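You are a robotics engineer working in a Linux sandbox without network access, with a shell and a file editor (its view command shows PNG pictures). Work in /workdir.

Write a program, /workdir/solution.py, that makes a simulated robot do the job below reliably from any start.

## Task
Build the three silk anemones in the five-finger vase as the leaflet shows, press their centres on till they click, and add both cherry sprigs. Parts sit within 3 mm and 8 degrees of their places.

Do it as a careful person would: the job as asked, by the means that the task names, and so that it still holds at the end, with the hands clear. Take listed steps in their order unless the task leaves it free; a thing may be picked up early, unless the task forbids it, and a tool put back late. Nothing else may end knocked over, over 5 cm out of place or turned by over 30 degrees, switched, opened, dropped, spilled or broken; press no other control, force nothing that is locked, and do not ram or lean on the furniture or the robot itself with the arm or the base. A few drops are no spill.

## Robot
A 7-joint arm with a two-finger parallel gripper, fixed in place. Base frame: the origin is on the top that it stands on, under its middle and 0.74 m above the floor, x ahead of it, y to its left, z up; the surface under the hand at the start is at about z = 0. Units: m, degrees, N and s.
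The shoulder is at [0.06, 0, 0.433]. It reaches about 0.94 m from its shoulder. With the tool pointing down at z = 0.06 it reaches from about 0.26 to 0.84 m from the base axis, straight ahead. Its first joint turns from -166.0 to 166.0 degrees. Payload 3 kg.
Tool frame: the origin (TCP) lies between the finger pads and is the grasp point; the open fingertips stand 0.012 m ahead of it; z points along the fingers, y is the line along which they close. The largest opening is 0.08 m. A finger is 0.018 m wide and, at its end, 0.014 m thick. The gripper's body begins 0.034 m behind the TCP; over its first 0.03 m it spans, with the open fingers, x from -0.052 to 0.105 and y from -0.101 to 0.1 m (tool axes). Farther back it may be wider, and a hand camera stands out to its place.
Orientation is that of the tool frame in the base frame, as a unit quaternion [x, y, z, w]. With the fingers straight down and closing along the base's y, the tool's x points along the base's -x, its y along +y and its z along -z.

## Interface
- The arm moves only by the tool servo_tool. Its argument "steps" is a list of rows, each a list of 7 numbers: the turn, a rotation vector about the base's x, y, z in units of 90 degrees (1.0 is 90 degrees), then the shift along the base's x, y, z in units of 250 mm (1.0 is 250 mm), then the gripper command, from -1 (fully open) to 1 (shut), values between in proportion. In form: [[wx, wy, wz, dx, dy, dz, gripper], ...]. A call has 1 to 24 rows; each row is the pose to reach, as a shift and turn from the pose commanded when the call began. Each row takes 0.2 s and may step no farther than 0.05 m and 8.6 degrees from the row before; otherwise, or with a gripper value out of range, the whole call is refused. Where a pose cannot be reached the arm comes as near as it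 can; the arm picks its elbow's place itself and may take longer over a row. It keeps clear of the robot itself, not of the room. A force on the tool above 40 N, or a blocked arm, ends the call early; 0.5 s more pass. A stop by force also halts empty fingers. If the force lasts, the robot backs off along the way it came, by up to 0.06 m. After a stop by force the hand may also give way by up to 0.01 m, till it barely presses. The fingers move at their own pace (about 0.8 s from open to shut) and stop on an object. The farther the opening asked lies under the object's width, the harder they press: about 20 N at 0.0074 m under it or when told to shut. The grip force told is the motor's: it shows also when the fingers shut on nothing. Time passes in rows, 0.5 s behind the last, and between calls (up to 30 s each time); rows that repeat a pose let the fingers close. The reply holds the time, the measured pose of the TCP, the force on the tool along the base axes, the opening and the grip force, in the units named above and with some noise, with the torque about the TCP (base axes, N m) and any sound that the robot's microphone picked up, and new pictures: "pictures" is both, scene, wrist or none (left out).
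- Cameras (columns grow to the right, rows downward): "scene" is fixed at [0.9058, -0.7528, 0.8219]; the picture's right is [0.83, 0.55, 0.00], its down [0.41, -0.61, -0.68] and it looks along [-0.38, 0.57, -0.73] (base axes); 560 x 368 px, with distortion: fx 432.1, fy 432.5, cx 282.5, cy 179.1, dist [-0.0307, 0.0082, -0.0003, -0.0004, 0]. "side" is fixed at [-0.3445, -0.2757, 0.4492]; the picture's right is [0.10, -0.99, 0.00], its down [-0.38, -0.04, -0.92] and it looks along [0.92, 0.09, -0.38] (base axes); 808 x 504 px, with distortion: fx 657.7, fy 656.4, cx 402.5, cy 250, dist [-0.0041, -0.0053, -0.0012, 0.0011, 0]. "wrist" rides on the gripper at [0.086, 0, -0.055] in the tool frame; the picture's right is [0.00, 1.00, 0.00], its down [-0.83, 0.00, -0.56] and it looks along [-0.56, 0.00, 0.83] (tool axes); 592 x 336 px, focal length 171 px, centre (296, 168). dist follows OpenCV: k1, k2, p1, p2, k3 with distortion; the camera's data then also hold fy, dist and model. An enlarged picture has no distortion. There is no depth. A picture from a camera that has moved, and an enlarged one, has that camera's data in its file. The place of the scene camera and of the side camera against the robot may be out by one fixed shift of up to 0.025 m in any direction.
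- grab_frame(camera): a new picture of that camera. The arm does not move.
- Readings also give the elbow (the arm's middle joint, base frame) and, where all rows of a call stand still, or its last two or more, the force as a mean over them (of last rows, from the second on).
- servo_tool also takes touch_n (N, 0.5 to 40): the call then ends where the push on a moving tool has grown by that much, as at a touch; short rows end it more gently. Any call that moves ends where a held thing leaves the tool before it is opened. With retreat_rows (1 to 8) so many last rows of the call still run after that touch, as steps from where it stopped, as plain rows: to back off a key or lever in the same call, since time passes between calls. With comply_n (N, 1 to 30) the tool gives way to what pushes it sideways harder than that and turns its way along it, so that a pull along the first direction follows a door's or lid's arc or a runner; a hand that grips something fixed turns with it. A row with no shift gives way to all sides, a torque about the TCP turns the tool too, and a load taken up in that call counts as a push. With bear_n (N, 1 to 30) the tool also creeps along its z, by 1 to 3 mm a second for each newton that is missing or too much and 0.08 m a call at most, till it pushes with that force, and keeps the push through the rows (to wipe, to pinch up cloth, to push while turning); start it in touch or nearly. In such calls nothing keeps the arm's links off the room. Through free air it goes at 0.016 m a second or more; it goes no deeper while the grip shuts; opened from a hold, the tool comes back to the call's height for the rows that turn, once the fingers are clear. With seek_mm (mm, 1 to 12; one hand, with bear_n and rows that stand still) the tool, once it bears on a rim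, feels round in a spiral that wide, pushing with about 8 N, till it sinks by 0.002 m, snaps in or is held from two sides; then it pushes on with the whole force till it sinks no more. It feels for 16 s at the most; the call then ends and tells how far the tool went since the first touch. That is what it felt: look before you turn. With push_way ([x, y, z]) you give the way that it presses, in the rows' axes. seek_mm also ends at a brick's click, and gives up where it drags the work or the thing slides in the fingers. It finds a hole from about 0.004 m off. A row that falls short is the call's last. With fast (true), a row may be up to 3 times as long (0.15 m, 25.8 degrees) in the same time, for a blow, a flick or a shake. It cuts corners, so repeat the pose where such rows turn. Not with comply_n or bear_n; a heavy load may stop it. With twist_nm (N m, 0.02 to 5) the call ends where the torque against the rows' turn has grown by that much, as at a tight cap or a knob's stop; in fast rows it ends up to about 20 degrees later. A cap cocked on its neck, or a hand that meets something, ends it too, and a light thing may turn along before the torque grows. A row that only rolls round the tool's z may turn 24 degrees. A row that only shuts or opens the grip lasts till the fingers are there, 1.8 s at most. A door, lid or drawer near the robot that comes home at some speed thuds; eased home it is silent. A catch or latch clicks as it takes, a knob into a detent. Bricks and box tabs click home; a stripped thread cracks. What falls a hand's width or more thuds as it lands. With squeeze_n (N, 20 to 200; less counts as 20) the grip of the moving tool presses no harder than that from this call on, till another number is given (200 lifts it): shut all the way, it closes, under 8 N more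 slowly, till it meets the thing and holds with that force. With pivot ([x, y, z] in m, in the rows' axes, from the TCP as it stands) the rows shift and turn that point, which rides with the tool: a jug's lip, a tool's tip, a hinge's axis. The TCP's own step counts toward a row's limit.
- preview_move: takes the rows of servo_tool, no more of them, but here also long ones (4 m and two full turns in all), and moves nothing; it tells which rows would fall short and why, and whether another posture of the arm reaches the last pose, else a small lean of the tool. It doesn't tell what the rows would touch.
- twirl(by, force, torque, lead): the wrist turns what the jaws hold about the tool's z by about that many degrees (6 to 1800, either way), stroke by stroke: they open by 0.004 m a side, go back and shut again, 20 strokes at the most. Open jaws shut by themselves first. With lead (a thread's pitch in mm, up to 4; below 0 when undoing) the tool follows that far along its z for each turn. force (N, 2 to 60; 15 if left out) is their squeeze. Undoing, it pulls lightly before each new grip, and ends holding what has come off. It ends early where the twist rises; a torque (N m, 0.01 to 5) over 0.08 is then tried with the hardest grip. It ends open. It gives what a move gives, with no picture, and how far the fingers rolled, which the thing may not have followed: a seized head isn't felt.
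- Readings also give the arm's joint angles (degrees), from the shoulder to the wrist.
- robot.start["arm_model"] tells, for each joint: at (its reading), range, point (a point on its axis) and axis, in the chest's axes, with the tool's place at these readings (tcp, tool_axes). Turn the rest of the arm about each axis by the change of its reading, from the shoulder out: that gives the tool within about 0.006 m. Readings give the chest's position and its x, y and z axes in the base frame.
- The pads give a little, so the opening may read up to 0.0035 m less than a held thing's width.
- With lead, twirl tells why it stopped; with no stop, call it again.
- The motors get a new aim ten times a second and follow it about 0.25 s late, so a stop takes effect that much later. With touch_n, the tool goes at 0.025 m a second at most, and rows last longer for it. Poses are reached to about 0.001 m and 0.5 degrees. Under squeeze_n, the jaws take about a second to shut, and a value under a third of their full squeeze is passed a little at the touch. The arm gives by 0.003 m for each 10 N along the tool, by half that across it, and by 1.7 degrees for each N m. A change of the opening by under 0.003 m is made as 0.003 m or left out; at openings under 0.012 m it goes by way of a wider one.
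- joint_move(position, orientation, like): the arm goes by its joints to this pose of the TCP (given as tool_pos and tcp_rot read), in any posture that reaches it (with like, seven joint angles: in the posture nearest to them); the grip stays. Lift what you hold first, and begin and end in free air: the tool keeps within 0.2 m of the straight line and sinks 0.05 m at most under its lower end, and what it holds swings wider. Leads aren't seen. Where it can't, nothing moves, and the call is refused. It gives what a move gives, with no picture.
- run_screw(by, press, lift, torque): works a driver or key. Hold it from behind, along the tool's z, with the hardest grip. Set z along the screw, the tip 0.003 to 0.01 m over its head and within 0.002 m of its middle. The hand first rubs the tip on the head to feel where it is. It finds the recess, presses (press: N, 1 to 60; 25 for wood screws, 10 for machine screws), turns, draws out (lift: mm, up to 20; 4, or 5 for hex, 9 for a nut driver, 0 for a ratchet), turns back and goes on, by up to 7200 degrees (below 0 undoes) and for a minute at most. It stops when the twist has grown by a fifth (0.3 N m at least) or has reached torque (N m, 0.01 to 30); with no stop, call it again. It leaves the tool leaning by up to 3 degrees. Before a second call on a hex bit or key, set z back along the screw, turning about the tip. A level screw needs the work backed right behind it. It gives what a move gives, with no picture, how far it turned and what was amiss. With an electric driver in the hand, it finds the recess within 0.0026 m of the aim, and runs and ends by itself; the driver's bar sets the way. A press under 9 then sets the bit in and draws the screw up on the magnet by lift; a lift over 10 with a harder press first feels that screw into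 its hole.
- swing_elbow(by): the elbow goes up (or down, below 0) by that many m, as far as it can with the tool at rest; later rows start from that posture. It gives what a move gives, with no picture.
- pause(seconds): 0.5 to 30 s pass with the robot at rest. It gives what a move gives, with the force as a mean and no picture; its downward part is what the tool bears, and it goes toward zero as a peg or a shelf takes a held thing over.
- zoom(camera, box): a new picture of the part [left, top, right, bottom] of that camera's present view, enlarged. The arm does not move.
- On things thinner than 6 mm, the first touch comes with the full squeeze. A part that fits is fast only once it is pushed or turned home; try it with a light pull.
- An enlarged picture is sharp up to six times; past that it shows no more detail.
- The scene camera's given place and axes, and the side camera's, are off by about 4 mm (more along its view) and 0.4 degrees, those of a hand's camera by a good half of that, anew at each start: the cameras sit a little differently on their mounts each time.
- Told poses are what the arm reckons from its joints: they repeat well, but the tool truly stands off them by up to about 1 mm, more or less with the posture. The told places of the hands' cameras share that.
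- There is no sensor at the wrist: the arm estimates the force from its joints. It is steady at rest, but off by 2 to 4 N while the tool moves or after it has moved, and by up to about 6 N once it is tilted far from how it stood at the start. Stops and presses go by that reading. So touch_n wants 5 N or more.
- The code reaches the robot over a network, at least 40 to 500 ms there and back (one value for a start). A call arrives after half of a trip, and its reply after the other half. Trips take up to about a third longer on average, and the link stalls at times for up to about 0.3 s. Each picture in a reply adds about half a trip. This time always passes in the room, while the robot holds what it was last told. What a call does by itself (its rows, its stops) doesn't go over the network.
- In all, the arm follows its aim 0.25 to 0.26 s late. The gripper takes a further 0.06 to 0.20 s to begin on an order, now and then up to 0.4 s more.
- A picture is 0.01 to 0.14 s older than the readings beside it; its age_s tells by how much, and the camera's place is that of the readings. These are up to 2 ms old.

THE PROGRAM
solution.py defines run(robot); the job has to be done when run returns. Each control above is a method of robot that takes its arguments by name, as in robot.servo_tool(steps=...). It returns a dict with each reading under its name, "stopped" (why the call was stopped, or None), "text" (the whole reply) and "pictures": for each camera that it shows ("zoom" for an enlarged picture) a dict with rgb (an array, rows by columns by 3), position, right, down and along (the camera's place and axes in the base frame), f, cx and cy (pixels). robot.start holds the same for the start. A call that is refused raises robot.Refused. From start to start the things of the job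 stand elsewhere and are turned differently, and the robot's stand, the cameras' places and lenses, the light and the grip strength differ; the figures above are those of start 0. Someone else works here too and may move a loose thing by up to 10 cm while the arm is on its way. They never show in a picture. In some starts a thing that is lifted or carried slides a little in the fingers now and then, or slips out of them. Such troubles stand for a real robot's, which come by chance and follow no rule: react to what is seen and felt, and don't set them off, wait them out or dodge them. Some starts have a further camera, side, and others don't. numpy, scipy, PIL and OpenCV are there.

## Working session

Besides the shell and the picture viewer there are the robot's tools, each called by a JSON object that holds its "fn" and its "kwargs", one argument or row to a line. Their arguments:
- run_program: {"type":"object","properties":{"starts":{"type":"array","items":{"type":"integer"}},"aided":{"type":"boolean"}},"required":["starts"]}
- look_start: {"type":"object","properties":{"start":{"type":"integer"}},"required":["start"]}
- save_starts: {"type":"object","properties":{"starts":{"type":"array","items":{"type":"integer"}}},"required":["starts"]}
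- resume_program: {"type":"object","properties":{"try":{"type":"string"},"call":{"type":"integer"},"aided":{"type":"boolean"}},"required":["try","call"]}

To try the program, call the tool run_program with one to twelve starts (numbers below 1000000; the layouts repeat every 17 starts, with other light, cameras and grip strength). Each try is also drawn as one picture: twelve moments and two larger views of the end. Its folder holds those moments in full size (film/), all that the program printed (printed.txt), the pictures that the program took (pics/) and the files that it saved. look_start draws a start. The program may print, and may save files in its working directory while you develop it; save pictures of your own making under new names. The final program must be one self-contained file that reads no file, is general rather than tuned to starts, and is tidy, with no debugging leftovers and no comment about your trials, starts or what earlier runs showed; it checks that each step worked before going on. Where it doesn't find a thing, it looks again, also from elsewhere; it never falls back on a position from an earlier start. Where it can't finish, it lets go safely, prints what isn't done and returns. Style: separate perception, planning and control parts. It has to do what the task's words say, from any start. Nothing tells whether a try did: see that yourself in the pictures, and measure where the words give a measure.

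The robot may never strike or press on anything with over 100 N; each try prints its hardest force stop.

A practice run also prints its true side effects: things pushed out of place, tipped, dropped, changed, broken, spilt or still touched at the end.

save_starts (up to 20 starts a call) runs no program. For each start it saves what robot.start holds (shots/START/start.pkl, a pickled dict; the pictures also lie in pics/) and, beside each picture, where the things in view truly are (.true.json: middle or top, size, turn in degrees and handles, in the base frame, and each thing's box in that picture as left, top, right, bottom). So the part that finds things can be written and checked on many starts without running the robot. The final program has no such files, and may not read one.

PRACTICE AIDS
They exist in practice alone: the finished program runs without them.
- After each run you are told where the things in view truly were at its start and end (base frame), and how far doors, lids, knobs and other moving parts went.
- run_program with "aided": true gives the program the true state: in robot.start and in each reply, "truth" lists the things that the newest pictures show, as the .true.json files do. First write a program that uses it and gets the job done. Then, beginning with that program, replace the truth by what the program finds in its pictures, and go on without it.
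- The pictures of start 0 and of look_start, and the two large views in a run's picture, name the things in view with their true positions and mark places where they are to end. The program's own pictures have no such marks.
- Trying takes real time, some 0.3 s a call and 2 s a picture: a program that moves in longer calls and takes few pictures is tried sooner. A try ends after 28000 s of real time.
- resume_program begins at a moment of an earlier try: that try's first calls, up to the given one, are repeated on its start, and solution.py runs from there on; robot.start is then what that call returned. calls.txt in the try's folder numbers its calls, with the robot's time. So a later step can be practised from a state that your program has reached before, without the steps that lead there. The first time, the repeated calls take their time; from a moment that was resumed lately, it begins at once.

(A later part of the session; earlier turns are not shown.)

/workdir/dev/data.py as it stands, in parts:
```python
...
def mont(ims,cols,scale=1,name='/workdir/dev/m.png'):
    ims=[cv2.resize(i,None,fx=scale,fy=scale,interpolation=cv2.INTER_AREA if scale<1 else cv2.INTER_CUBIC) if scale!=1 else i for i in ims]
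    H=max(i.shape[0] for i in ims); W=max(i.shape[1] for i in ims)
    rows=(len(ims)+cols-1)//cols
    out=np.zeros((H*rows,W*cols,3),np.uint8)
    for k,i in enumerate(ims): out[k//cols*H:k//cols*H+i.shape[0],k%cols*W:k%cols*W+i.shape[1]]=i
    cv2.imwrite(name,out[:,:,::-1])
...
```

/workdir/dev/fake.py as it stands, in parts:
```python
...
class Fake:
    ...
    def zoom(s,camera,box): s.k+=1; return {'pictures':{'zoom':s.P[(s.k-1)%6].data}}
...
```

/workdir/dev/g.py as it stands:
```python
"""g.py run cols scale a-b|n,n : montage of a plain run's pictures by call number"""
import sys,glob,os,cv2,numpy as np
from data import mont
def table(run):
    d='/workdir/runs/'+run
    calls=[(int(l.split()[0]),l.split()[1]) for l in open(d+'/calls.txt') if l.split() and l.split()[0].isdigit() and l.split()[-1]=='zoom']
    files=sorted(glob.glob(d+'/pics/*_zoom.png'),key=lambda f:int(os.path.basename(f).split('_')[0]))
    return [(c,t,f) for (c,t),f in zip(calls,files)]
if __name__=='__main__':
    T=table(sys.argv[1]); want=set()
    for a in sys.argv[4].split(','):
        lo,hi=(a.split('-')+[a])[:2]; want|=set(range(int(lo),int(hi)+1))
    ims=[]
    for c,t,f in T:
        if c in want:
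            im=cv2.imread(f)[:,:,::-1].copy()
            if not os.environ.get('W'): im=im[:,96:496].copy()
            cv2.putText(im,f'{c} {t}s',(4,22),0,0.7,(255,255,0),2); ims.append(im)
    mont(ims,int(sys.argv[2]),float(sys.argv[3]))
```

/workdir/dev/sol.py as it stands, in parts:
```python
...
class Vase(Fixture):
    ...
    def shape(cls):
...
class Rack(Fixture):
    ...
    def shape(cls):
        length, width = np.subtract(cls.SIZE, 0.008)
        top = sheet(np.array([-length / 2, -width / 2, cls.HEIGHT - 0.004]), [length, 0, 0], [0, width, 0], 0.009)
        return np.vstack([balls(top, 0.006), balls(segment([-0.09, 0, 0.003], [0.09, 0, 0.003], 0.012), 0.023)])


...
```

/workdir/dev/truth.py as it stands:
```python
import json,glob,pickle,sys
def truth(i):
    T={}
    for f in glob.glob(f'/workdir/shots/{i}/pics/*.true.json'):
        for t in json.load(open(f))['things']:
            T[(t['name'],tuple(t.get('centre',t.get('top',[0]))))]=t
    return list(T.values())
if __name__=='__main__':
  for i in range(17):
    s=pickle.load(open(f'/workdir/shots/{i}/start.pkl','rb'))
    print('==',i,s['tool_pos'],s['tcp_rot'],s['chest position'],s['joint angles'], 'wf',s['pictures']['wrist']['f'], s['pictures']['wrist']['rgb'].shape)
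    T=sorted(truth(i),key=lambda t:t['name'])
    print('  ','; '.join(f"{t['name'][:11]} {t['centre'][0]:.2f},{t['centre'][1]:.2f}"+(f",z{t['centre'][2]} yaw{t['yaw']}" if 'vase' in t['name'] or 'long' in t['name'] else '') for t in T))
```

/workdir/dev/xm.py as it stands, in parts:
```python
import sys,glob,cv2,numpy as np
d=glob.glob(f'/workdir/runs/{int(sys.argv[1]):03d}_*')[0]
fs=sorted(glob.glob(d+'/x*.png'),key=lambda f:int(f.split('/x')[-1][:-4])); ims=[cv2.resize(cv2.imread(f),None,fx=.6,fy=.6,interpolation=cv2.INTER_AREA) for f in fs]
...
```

View /workdir/runs/084_start1017/film.png

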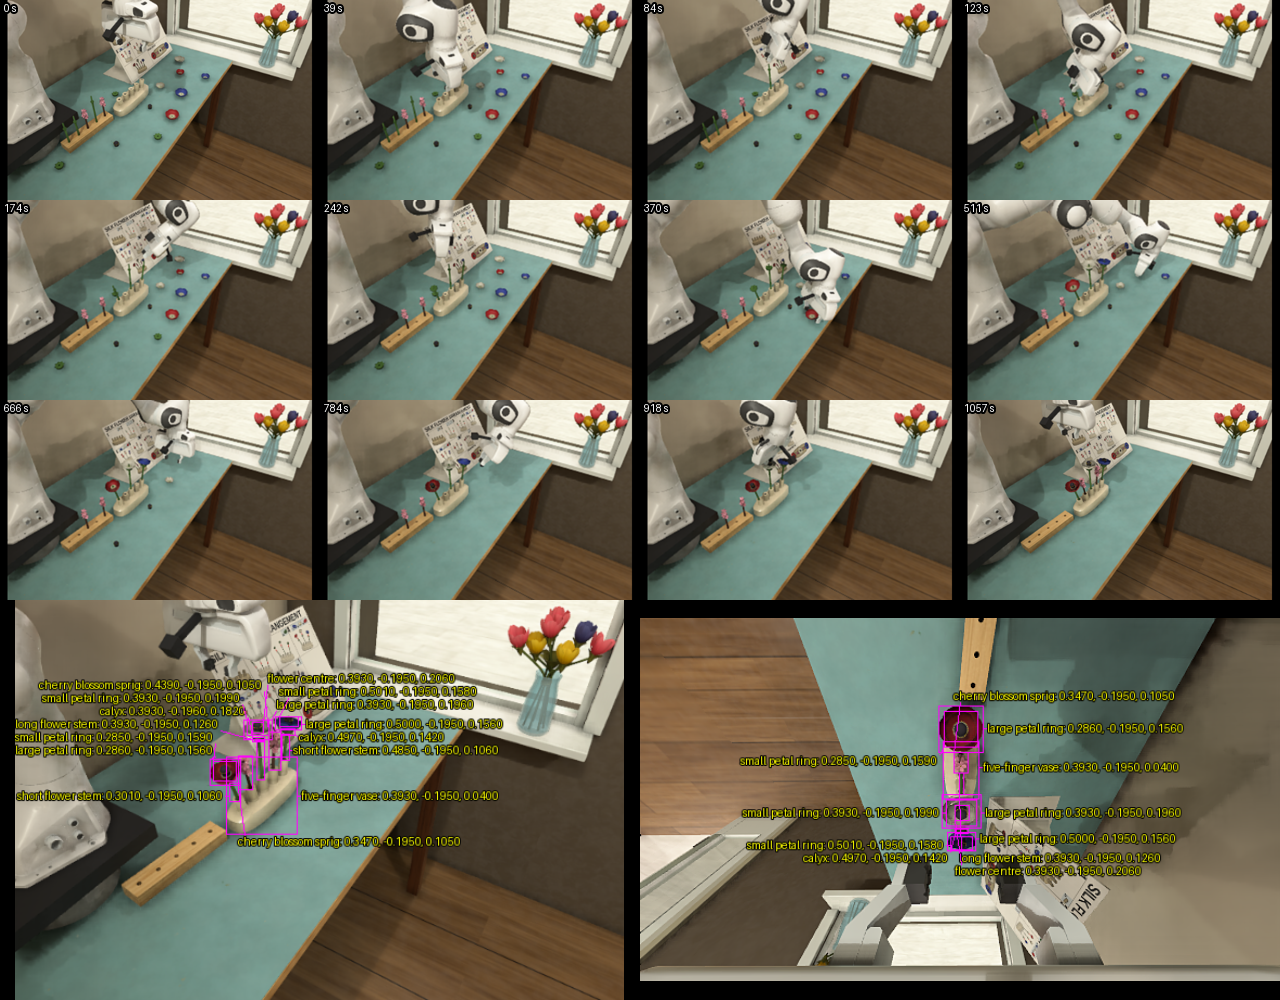

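```bash
cd /workdir; python3 - <<'E'
for s in (1017,1013):
    L=[l.split() for l in open(f'runs/084_start{s}/calls.txt') if l[0].isdigit()]
    ab={'servo_tool':'s','joint_move':'J','zoom':'z','pause':'P','grab_frame':'g'}
    t=''.join(ab.get(l[3],'?') for l in L)
    print(s)
    for i in range(0,len(t),100): print('%4d %6s'%(i+1,L[i][1]),t[i:i+100])
E
cat runs/084_start1017/printed.txt; cat dev/src/40_control.py
```

```text
1017
   1    1.5 sJzJzJzJzJzJzJzJzJzJJzJJzsJzsszsssJJJJJJJJzzssszszsszsJJzsszssssssJJJJJJJJzzssszszsszsJzsszsssJJJJJJ
 101  149.0 JJJJJJJJzJzzssszszsszsJJJzsszsssJJJJJJJJJzzsssssszszsszsJJJJzJzJzJzJzJzJzJzsJJJJJJzsszssssssJJJJJJJJ
 201  290.9 JJJJJzzssszszsszsJJJzsszsssJJJJJJJJJJJJJJJzzsssssszszsszsJJzsszsssssJJJJJJJJzzsssssszszsPszsJJzsszss
 301  420.4 sJJJJJJJzzssszszsPszsJJJJzsszsssJJJJJJJJJJJJzzssszszsPszsJzsszssssssJJJJJJJJJJJJJJzzsssszszsPszsJJzs
 401  563.3 szssssssJJJJJJJJJJJzzssszszsPszsJJJzsszsssJJJJJJJJJzJJJJJJJJJssssssJzJzJzJzsJJzsszsssJJJJJJJJJJzzsss
 501  696.2 zszsPszsJJzsszsssJJJJJJJzzssszszsszsJJssssJJJzsszsssJJJJJJJJzzssszszsszsJJJsssssJJJJJJzJzJJzJzJzJzJz
 601  849.2 JzsJJJJJJJJzsszssssssJJJJJJJJJJJJJJzzssszszsszsJssssJJzsszsssJJJJJJJJJzzsssssszszsszsJJJzJJJzJJJJzJJ
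 701 1007.5 JJsszssssssJJJJJJJJJJJJJJJJJJJJJzzssszszsszJ
1013
   1    2.2 sJzJzJzJzJzJzJzJzJzJJzJJzsJzsszsssJJJJJJJJJzzsssssszszsszsJJzsszsssJJJJJJJJJJJJJJJJJJJJzJJJJzzssssss
 101  153.2 zszsszsJJJzsszssssssJJJJJJJJJJzJzzsssssszszsszsJJJzsszsssJJJJJJJJJJJJJJJzzssszszsszsJJJzsszssssssJJJ
 201  290.2 JJJJJJJzzsssszszsszsJJzsszsssssJJJJJJJJJJzzssszszsszsJJzsszssssssJJJJJJzzsssssszszsPszsJJzsszssssssJ
 301  424.4 JJJJJJJzzssszszsPszsJJzsszssssssJJJJJJJJJJJJzzssszszsPszsJJzsszssssJJJJJJJJzzsssssszszsPszsJJzsszsss
 401  573.6 JJJJJJJJJJJJJJJJJJJJzzssssszszsPszsJJJzsszsssJJJJJJJJJJJJJJJJJzzssssszszsPszsJJzsszsssssJJJJJJJJJJJJ
 501  716.4 JJJJJJJJJzzsssssszszsszsJssssJJJzsszssssssJJJJJJJJzzsssssszszsszsJssssJJJzsszsssJJJJJJJJJJJzzssszszs
 601  849.3 szsJssssJJzsszsssJJJJJJJJJJJJzzsssssszszsszsJJzsszsssJJJJJJJJJJJzzsssssszsszsszJJ
Done: three anemones and two sprigs stand in the vase.

# ======================================================================================
# Control: moving
# ======================================================================================

class Trouble(Exception):
    """A step didn't work out."""


class Missing(Trouble):
    """A part isn't where it was thought to be; it may lie near this place."""

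    def __init__(self, part, near, what="isn't where it should be"):
        super().__init__(f"the {part} {what}")
        self.part, self.near = part, near


class Lost(Trouble):
    """A part isn't to be seen anywhere."""


class VaseMoved(Trouble):
    """The vase doesn't show where it was."""


class Arm:
    """The robot's controls in metres and poses, with the pose it was last told kept track of."""

    FULL_OPENING, SHUT = 0.08, 0.001
    FINEST = 5500.0      # pixels for a metre; finer pictures show more than the known shapes hold

    def __init__(self, robot):
        self.robot = robot
        self.clicked = self.touched = False
        self.bumped = False      # into something, on a way that was thought to be free
        self._read(robot.start)
        self.aim = self.pose
        self.asked = min(self.opening, self.FULL_OPENING)
        self.camera_error, self.cast = np.zeros(6), None
        self.lens = Picture(robot.start["pictures"]["wrist"])
        self.mount = Pose(self.pose.to_tool(self.lens.eye), self.pose.R.T @ self.lens.R)

    def _call(self, control, **arguments):
        try:
            return getattr(self.robot, control)(**arguments)
        except self.robot.Refused as refusal:
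            raise Trouble(f"the robot refuses a call ({refusal})") from refusal

    def _read(self, reply):
        self.pose = Pose(np.array(reply["tool_pos"], float), Rotation.from_quat(reply["tcp_rot"]).as_matrix())
        self.q = np.radians(reply["joint angles"])
        self.opening = reply["grip_width"]
        self.force = np.array(reply["contact_force"], float)
        self.slipped = "left the tool" in reply["text"]
        self.clicked |= "snap" in reply["text"]

    def _servo(self, rows, end, **options):
        """Send the rows; True if all of them ran."""
        before = self.pose, self.q
        reply = self._call("servo_tool", steps=[[float(x) for x in row] for row in rows], **options)
        self._read(reply)
        if "arm was blocked" in reply["text"]:
            self.joint_move(*before)
            raise Trouble("the arm is blocked")
        self.touched = bool(reply["stopped"]) and not self.slipped
        cut_short = bool(reply["stopped"]) or "out of reach" in reply["text"]
        give = 0.003 + 0.0004 * np.linalg.norm(self.force)
        if cut_short or np.linalg.norm(self.pose.p - end.p) > give:
            self.aim = self.pose
            return False
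        self.aim = end
        return True

    def _rows(self, target, step):
        shift, spin = target.p - self.aim.p, rotvec_of(target.R @ self.aim.R.T)
        count = max(1, int(np.ceil(max(np.linalg.norm(shift) / step, np.degrees(np.linalg.norm(spin)) / 6))))
        grip = float(np.clip(1 - 2 * self.asked / self.FULL_OPENING, -1, 1))
        shares = np.arange(1, count + 1) / count
        return [[*(spin * s / (np.pi / 2)), *(shift * s / 0.25), grip] for s in shares], shift, spin

    def line(self, target, step=0.02, rest=1, **options):
        """Straight move; False if a touch, a force or the arm's reach ended it early."""
        while True:
            rows, shift, spin = self._rows(target, step)
            if len(rows) + rest <= 24:
                return self._servo(rows + rows[-1:] * rest, target, **options)
            share = min(20, len(rows) - 1) / len(rows)
            end = Pose(self.aim.p + shift * share, turn(spin * share) @ self.aim.R)
            if not self._servo(rows[:min(20, len(rows) - 1)], end, **options):
                return False

    def settle(self, target, within=0.0003, tries=3):
        """Go to the target and take out what the joints' friction leaves over."""
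        if not self.line(target):
            return False
        for _ in range(tries):
            miss = target.p - self.pose.p
            if np.linalg.norm(miss) < within * 1.5:
                break
            if not self.line(self.aim.shifted(miss * 0.8)):
                return False
        return True

    def grip(self, opening, **options):
        self.asked = opening
        self.line(self.aim, rest=2, **options)

    def ease_open(self, opening):
        """Open in small steps, so that what was held doesn't follow a finger."""
        widths = np.linspace(self.opening, opening, max(2, int((opening - self.opening) / 0.004) + 1))[1:]
        self.asked = opening
        self._servo([[0] * 6 + [1 - 2 * width / self.FULL_OPENING] for width in (*widths, opening)], self.aim)

    def pause(self, seconds):
        self._read(self._call("pause", seconds=seconds))

    def joint_move(self, pose, q):
        """Whether the arm arrived; None if it refused to go."""
        try:
            reply = self.robot.joint_move(position=[float(x) for x in pose.p],
                                          orientation=[float(x) for x in Rotation.from_matrix(pose.R).as_quat()],
                                          like=[float(x) for x in np.degrees(q)])
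        except self.robot.Refused:
            return None
        self._read(reply)
        self.bumped |= bool(reply["stopped"]) and not self.slipped
        arrived = not reply["stopped"] and np.linalg.norm(self.pose.p - pose.p) < 0.004
        self.aim = pose if arrived else self.pose
        return arrived

    def _pixels(self, points):
        self.lens.told = Pose(self.pose.to_base(self.mount.p), self.pose.R @ self.mount.R)
        return np.clip(self.lens.correct(self.camera_error).project(points), 0, self.lens.size)

    def _zoom(self, middle, factor):
        half = self.lens.size / factor / 2
        middle = np.clip(middle, half, self.lens.size - half)
        reply = self._call("zoom", camera="wrist", box=[float(x) for x in (*(middle - half), *(middle + half))])
        return Picture(reply["pictures"]["zoom"], self.camera_error, self.pose, self.opening, self.cast)

    def look(self, points):
        """A picture of the hand's camera, enlarged so far as these points stay in it."""
        uv = self._pixels(points)
        factor = (self.lens.size / np.maximum(np.ptp(uv, axis=0), 1)).min()
        factor = min(factor, self.FINEST / self.lens.scale(np.mean(points, 0)))
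        return self._zoom((uv.min(0) + uv.max(0)) / 2, np.clip(factor, 1.05, 6.0))

    def look_ahead(self, target):
        """All that the hand's camera sees short of the fingers, round the target."""
        return self._zoom([self._pixels(target)[0], 0.0], 1.56)

    def look_from_afar(self):
        """Pictures of the cameras that are fixed in the room."""
        names = [name for name in self.robot.start["pictures"] if name != "wrist"]
        return [Picture(self._call("grab_frame", camera=name)["pictures"][name]) for name in names]
```

```bash
cd /workdir; sed -n '150,180p' runs/084_start1017/calls.txt | tr '\n' ';' | sed 's/ s / /g;s/servo_tool/s/g;s/joint_move/J/g'; echo; sed -n '572,606p' runs/084_start1017/calls.txt | tr '\n' ';' | sed 's/ s / /g;s/servo_tool/s/g;s/joint_move/J/g'; cd dev; python3 g.py 084_start1017 6 0.5 150-176,450-476,566-604
```

```text
150 206.7 zoom;151 209.3 s;152 209.4 zoom;153 211.8 s;154 213.2 s;155 213.4 zoom;156 215.6 s;157 220.8 J;158 222.1 J;159 223.3 J;160 225.6 J;161 225.7 zoom;162 228.0 J;163 228.2 zoom;164 230.3 J;165 230.4 zoom;166 233.7 J;167 233.8 zoom;168 235.7 J;169 235.9 zoom;170 238.6 J;171 238.8 zoom;172 242.0 J;173 242.2 zoom;174 245.4 J;175 245.6 zoom;176 250.6 s;177 255.4 J;178 257.1 J;179 258.6 J;180 259.8 J;
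572 798.7 s;573 800.2 J;574 802.7 J;575 803.8 J;576 805.0 s;577 806.9 s;578 808.5 s;579 809.8 s;580 813.3 s;581 819.8 J;582 821.3 J;583 823.2 J;584 824.7 J;585 825.7 J;586 829.4 J;587 829.5 zoom;588 831.7 J;589 831.8 zoom;590 834.6 J;591 837.2 J;592 837.4 zoom;593 839.3 J;594 839.5 zoom;595 840.8 J;596 841.0 zoom;597 842.4 J;598 842.6 zoom;599 845.8 J;600 845.9 zoom;601 849.2 J;602 849.4 zoom;603 853.4 s;604 863.0 J;605 864.5 J;606 865.6 J;
```

View /workdir/dev/m.png

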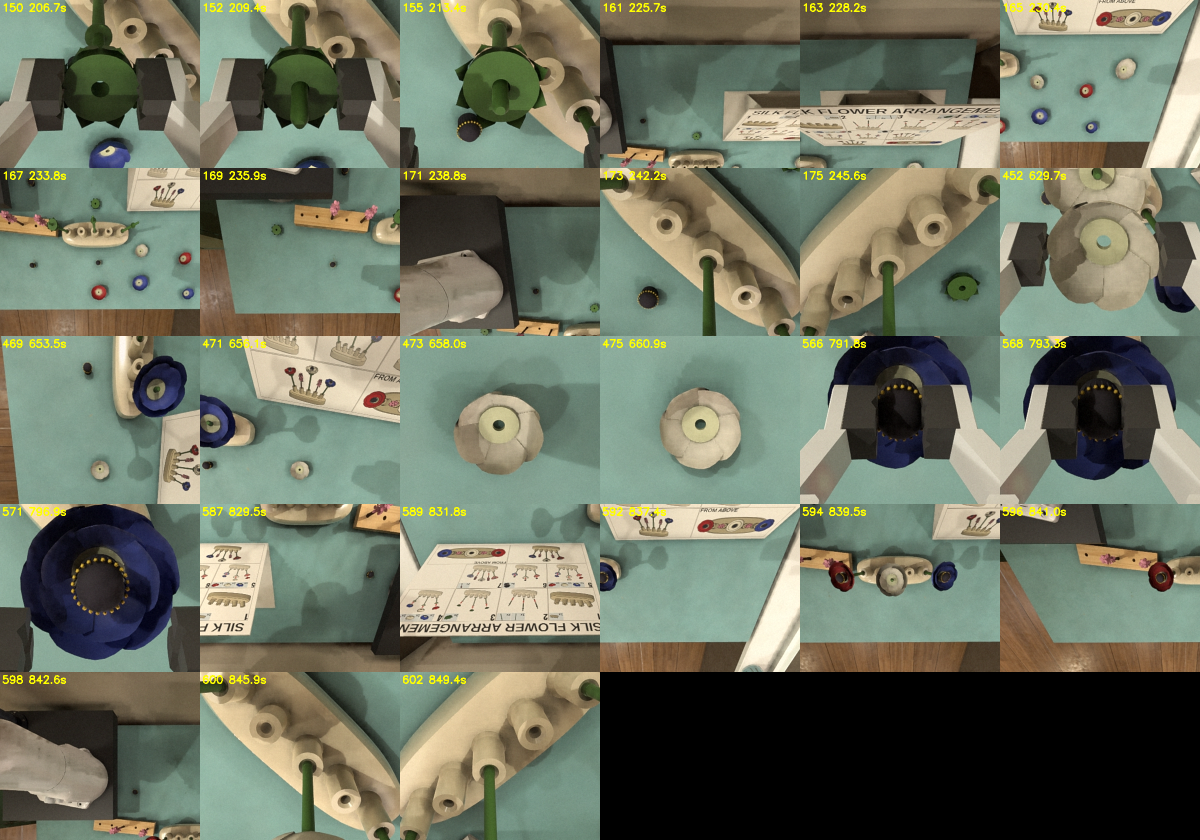

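```bash
cd /workdir/dev; cat > ends.py <<'E'
import sys,glob,cv2,numpy as np
from data import mont
ims=[]
for d in sorted(glob.glob(f'/workdir/runs/{int(sys.argv[1]):03d}_*')):
    f=sorted(glob.glob(d+'/film/*.png'))[-1]; im=cv2.imread(f)[:,:,::-1]
    big=cv2.imread(d+'/film.png')[600:,640:,::-1]
    m=(big[...,0]>240)&(big[...,1]<30)&(big[...,2]>240); ys,xs=np.nonzero(m)
    left=cv2.imread(d+'/film.png')[600:,:640,::-1]; m2=(left[...,0]>240)&(left[...,1]<30)&(left[...,2]>240); y2,x2=np.nonzero(m2)
    # place of the vase in the plain last frame
    rows=np.flatnonzero(left.sum((1,2))>0); cols=np.flatnonzero(left.sum((0,2))>0); k=im.shape[1]/(cols[-1]-cols[0]+1)
    cx,cy=((x2.min()+x2.max())/2-cols[0])*k,((y2.min()+y2.max())/2-rows[0])*k
    c=cv2.getRectSubPix(im.copy(),(150,150),(float(cx),float(cy))); c=cv2.resize(c,(320,320),interpolation=cv2.INTER_CUBIC)
    cv2.putText(c,d[-4:],(4,20),0,0.7,(255,255,0),2); ims.append(c)
mont(ims,4)
E
python3 ends.py 84
```

```text
(no output)
```

View /workdir/dev/m.png

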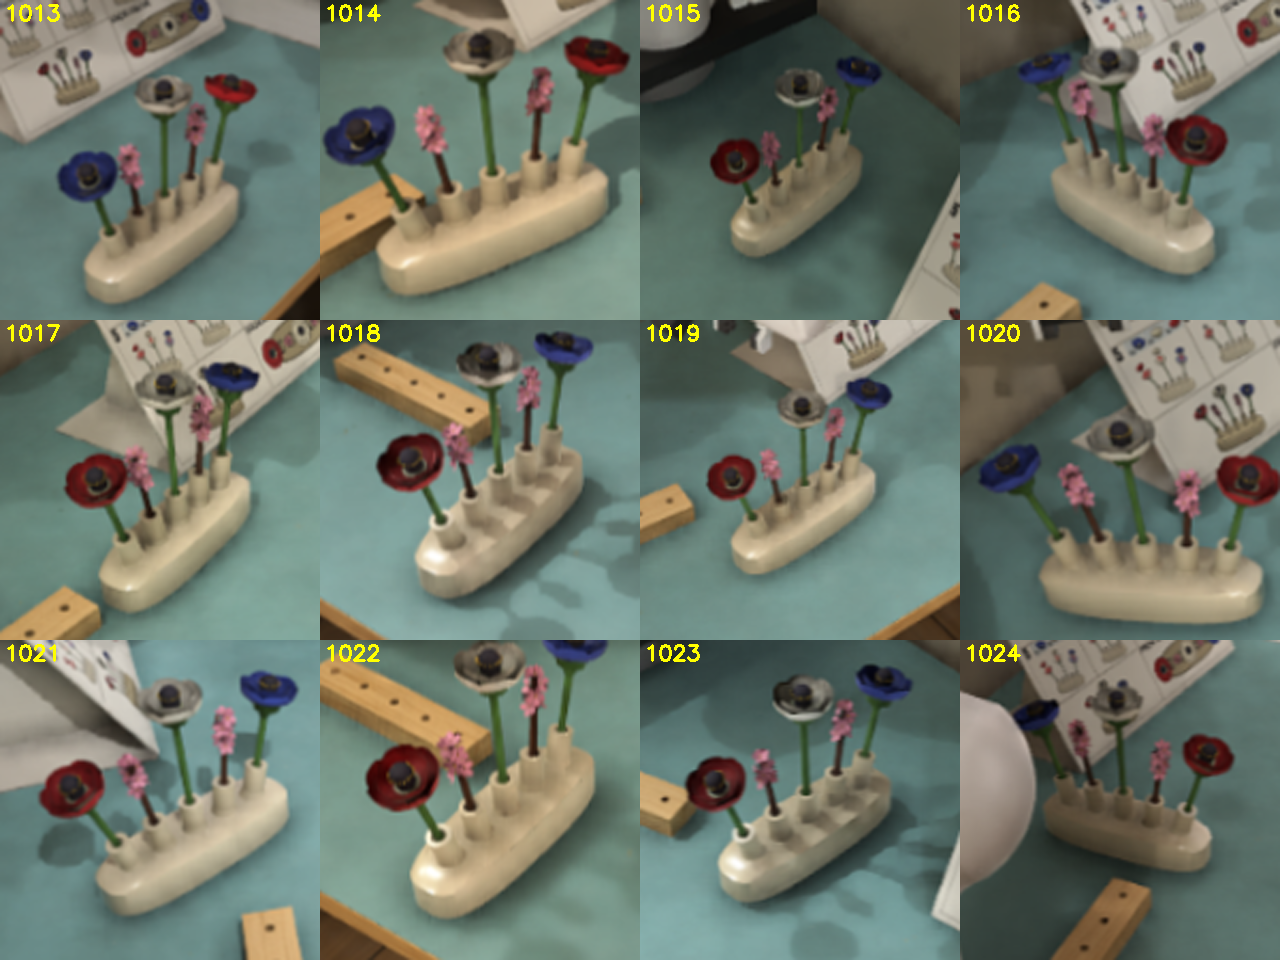

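```bash
cd /workdir; ls start0/pics; ls runs | head -20; ls runs/001*/pics runs/002*/pics runs/003*/pics 2>/dev/null | head -60; ls *.png dev/*.png | head -30; ls NOTES* dev/*.md dev/*.txt 2>/dev/null
```

```text
000_scene.json
000_scene.png
000_side.json
000_side.png
000_wrist.json
000_wrist.png
002_start2
003_start2
004_start2
005_start2
006_start2
007_start0
007_start1
007_start2
007_start3
007_start4
007_start5
008_start10
008_start11
008_start12
008_start13
008_start14
008_start15
008_start16
008_start6
008_start7
runs/002_start2/pics:
000_scene.json
000_scene.png
000_side.json
000_side.png
000_wrist.json
000_wrist.png
001_zoom.json
001_zoom.png
002_zoom.json
002_zoom.png
003_zoom.json
003_zoom.png
004_zoom.json
004_zoom.png
005_zoom.json
005_zoom.png
006_zoom.json
006_zoom.png
007_zoom.json
007_zoom.png
008_zoom.json
008_zoom.png
009_zoom.json
009_zoom.png

runs/003_start2/pics:
000_scene.json
000_scene.png
000_side.json
000_side.png
000_wrist.json
000_wrist.png
002_wrist.json
002_wrist.png
004_zoom.json
004_zoom.png
005_zoom.json
005_zoom.png
010_zoom.json
010_zoom.png
012_zoom.json
012_zoom.png
016_zoom.json
016_zoom.png
019_zoom.json
019_zoom.png
023_zoom.json
023_zoom.png
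028_zoom.json
028_zoom.png
029_zoom.json
029_zoom.png
030_zoom.json
030_zoom.png
031_side.json
031_side.png
032_zoom.json
032_zoom.png
033_zoom.json
dev/m.png
dev/m1.png
dev/m2.png
dev/m78.png
dev/m79.png
dev/m80.png
dev/scenes_a.png
dev/scenes_b.png
dev/a.txt
dev/b.txt
dev/fa.txt
dev/fb.txt
dev/mc1.txt
dev/mc2.txt
dev/o0.txt
dev/o1.txt
dev/old_task.py.txt
dev/vs_a.txt
dev/vs_b.txtls: cannot access '*.png': No such file or directory
```

View /workdir/start0/pics/000_scene.png

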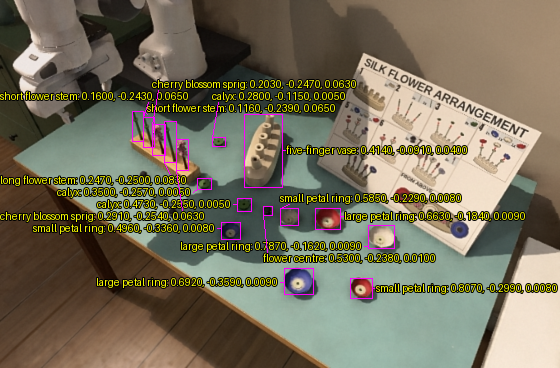

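```bash
cd /workdir/dev; python3 - <<'E'
import glob,cv2
from data import mont
fs=sorted(glob.glob('/workdir/runs/002_start2/pics/*zoom.png'))
mont([cv2.imread(f)[:,:,::-1] for f in fs],3,0.75)
E
```

```text
(no output)
```

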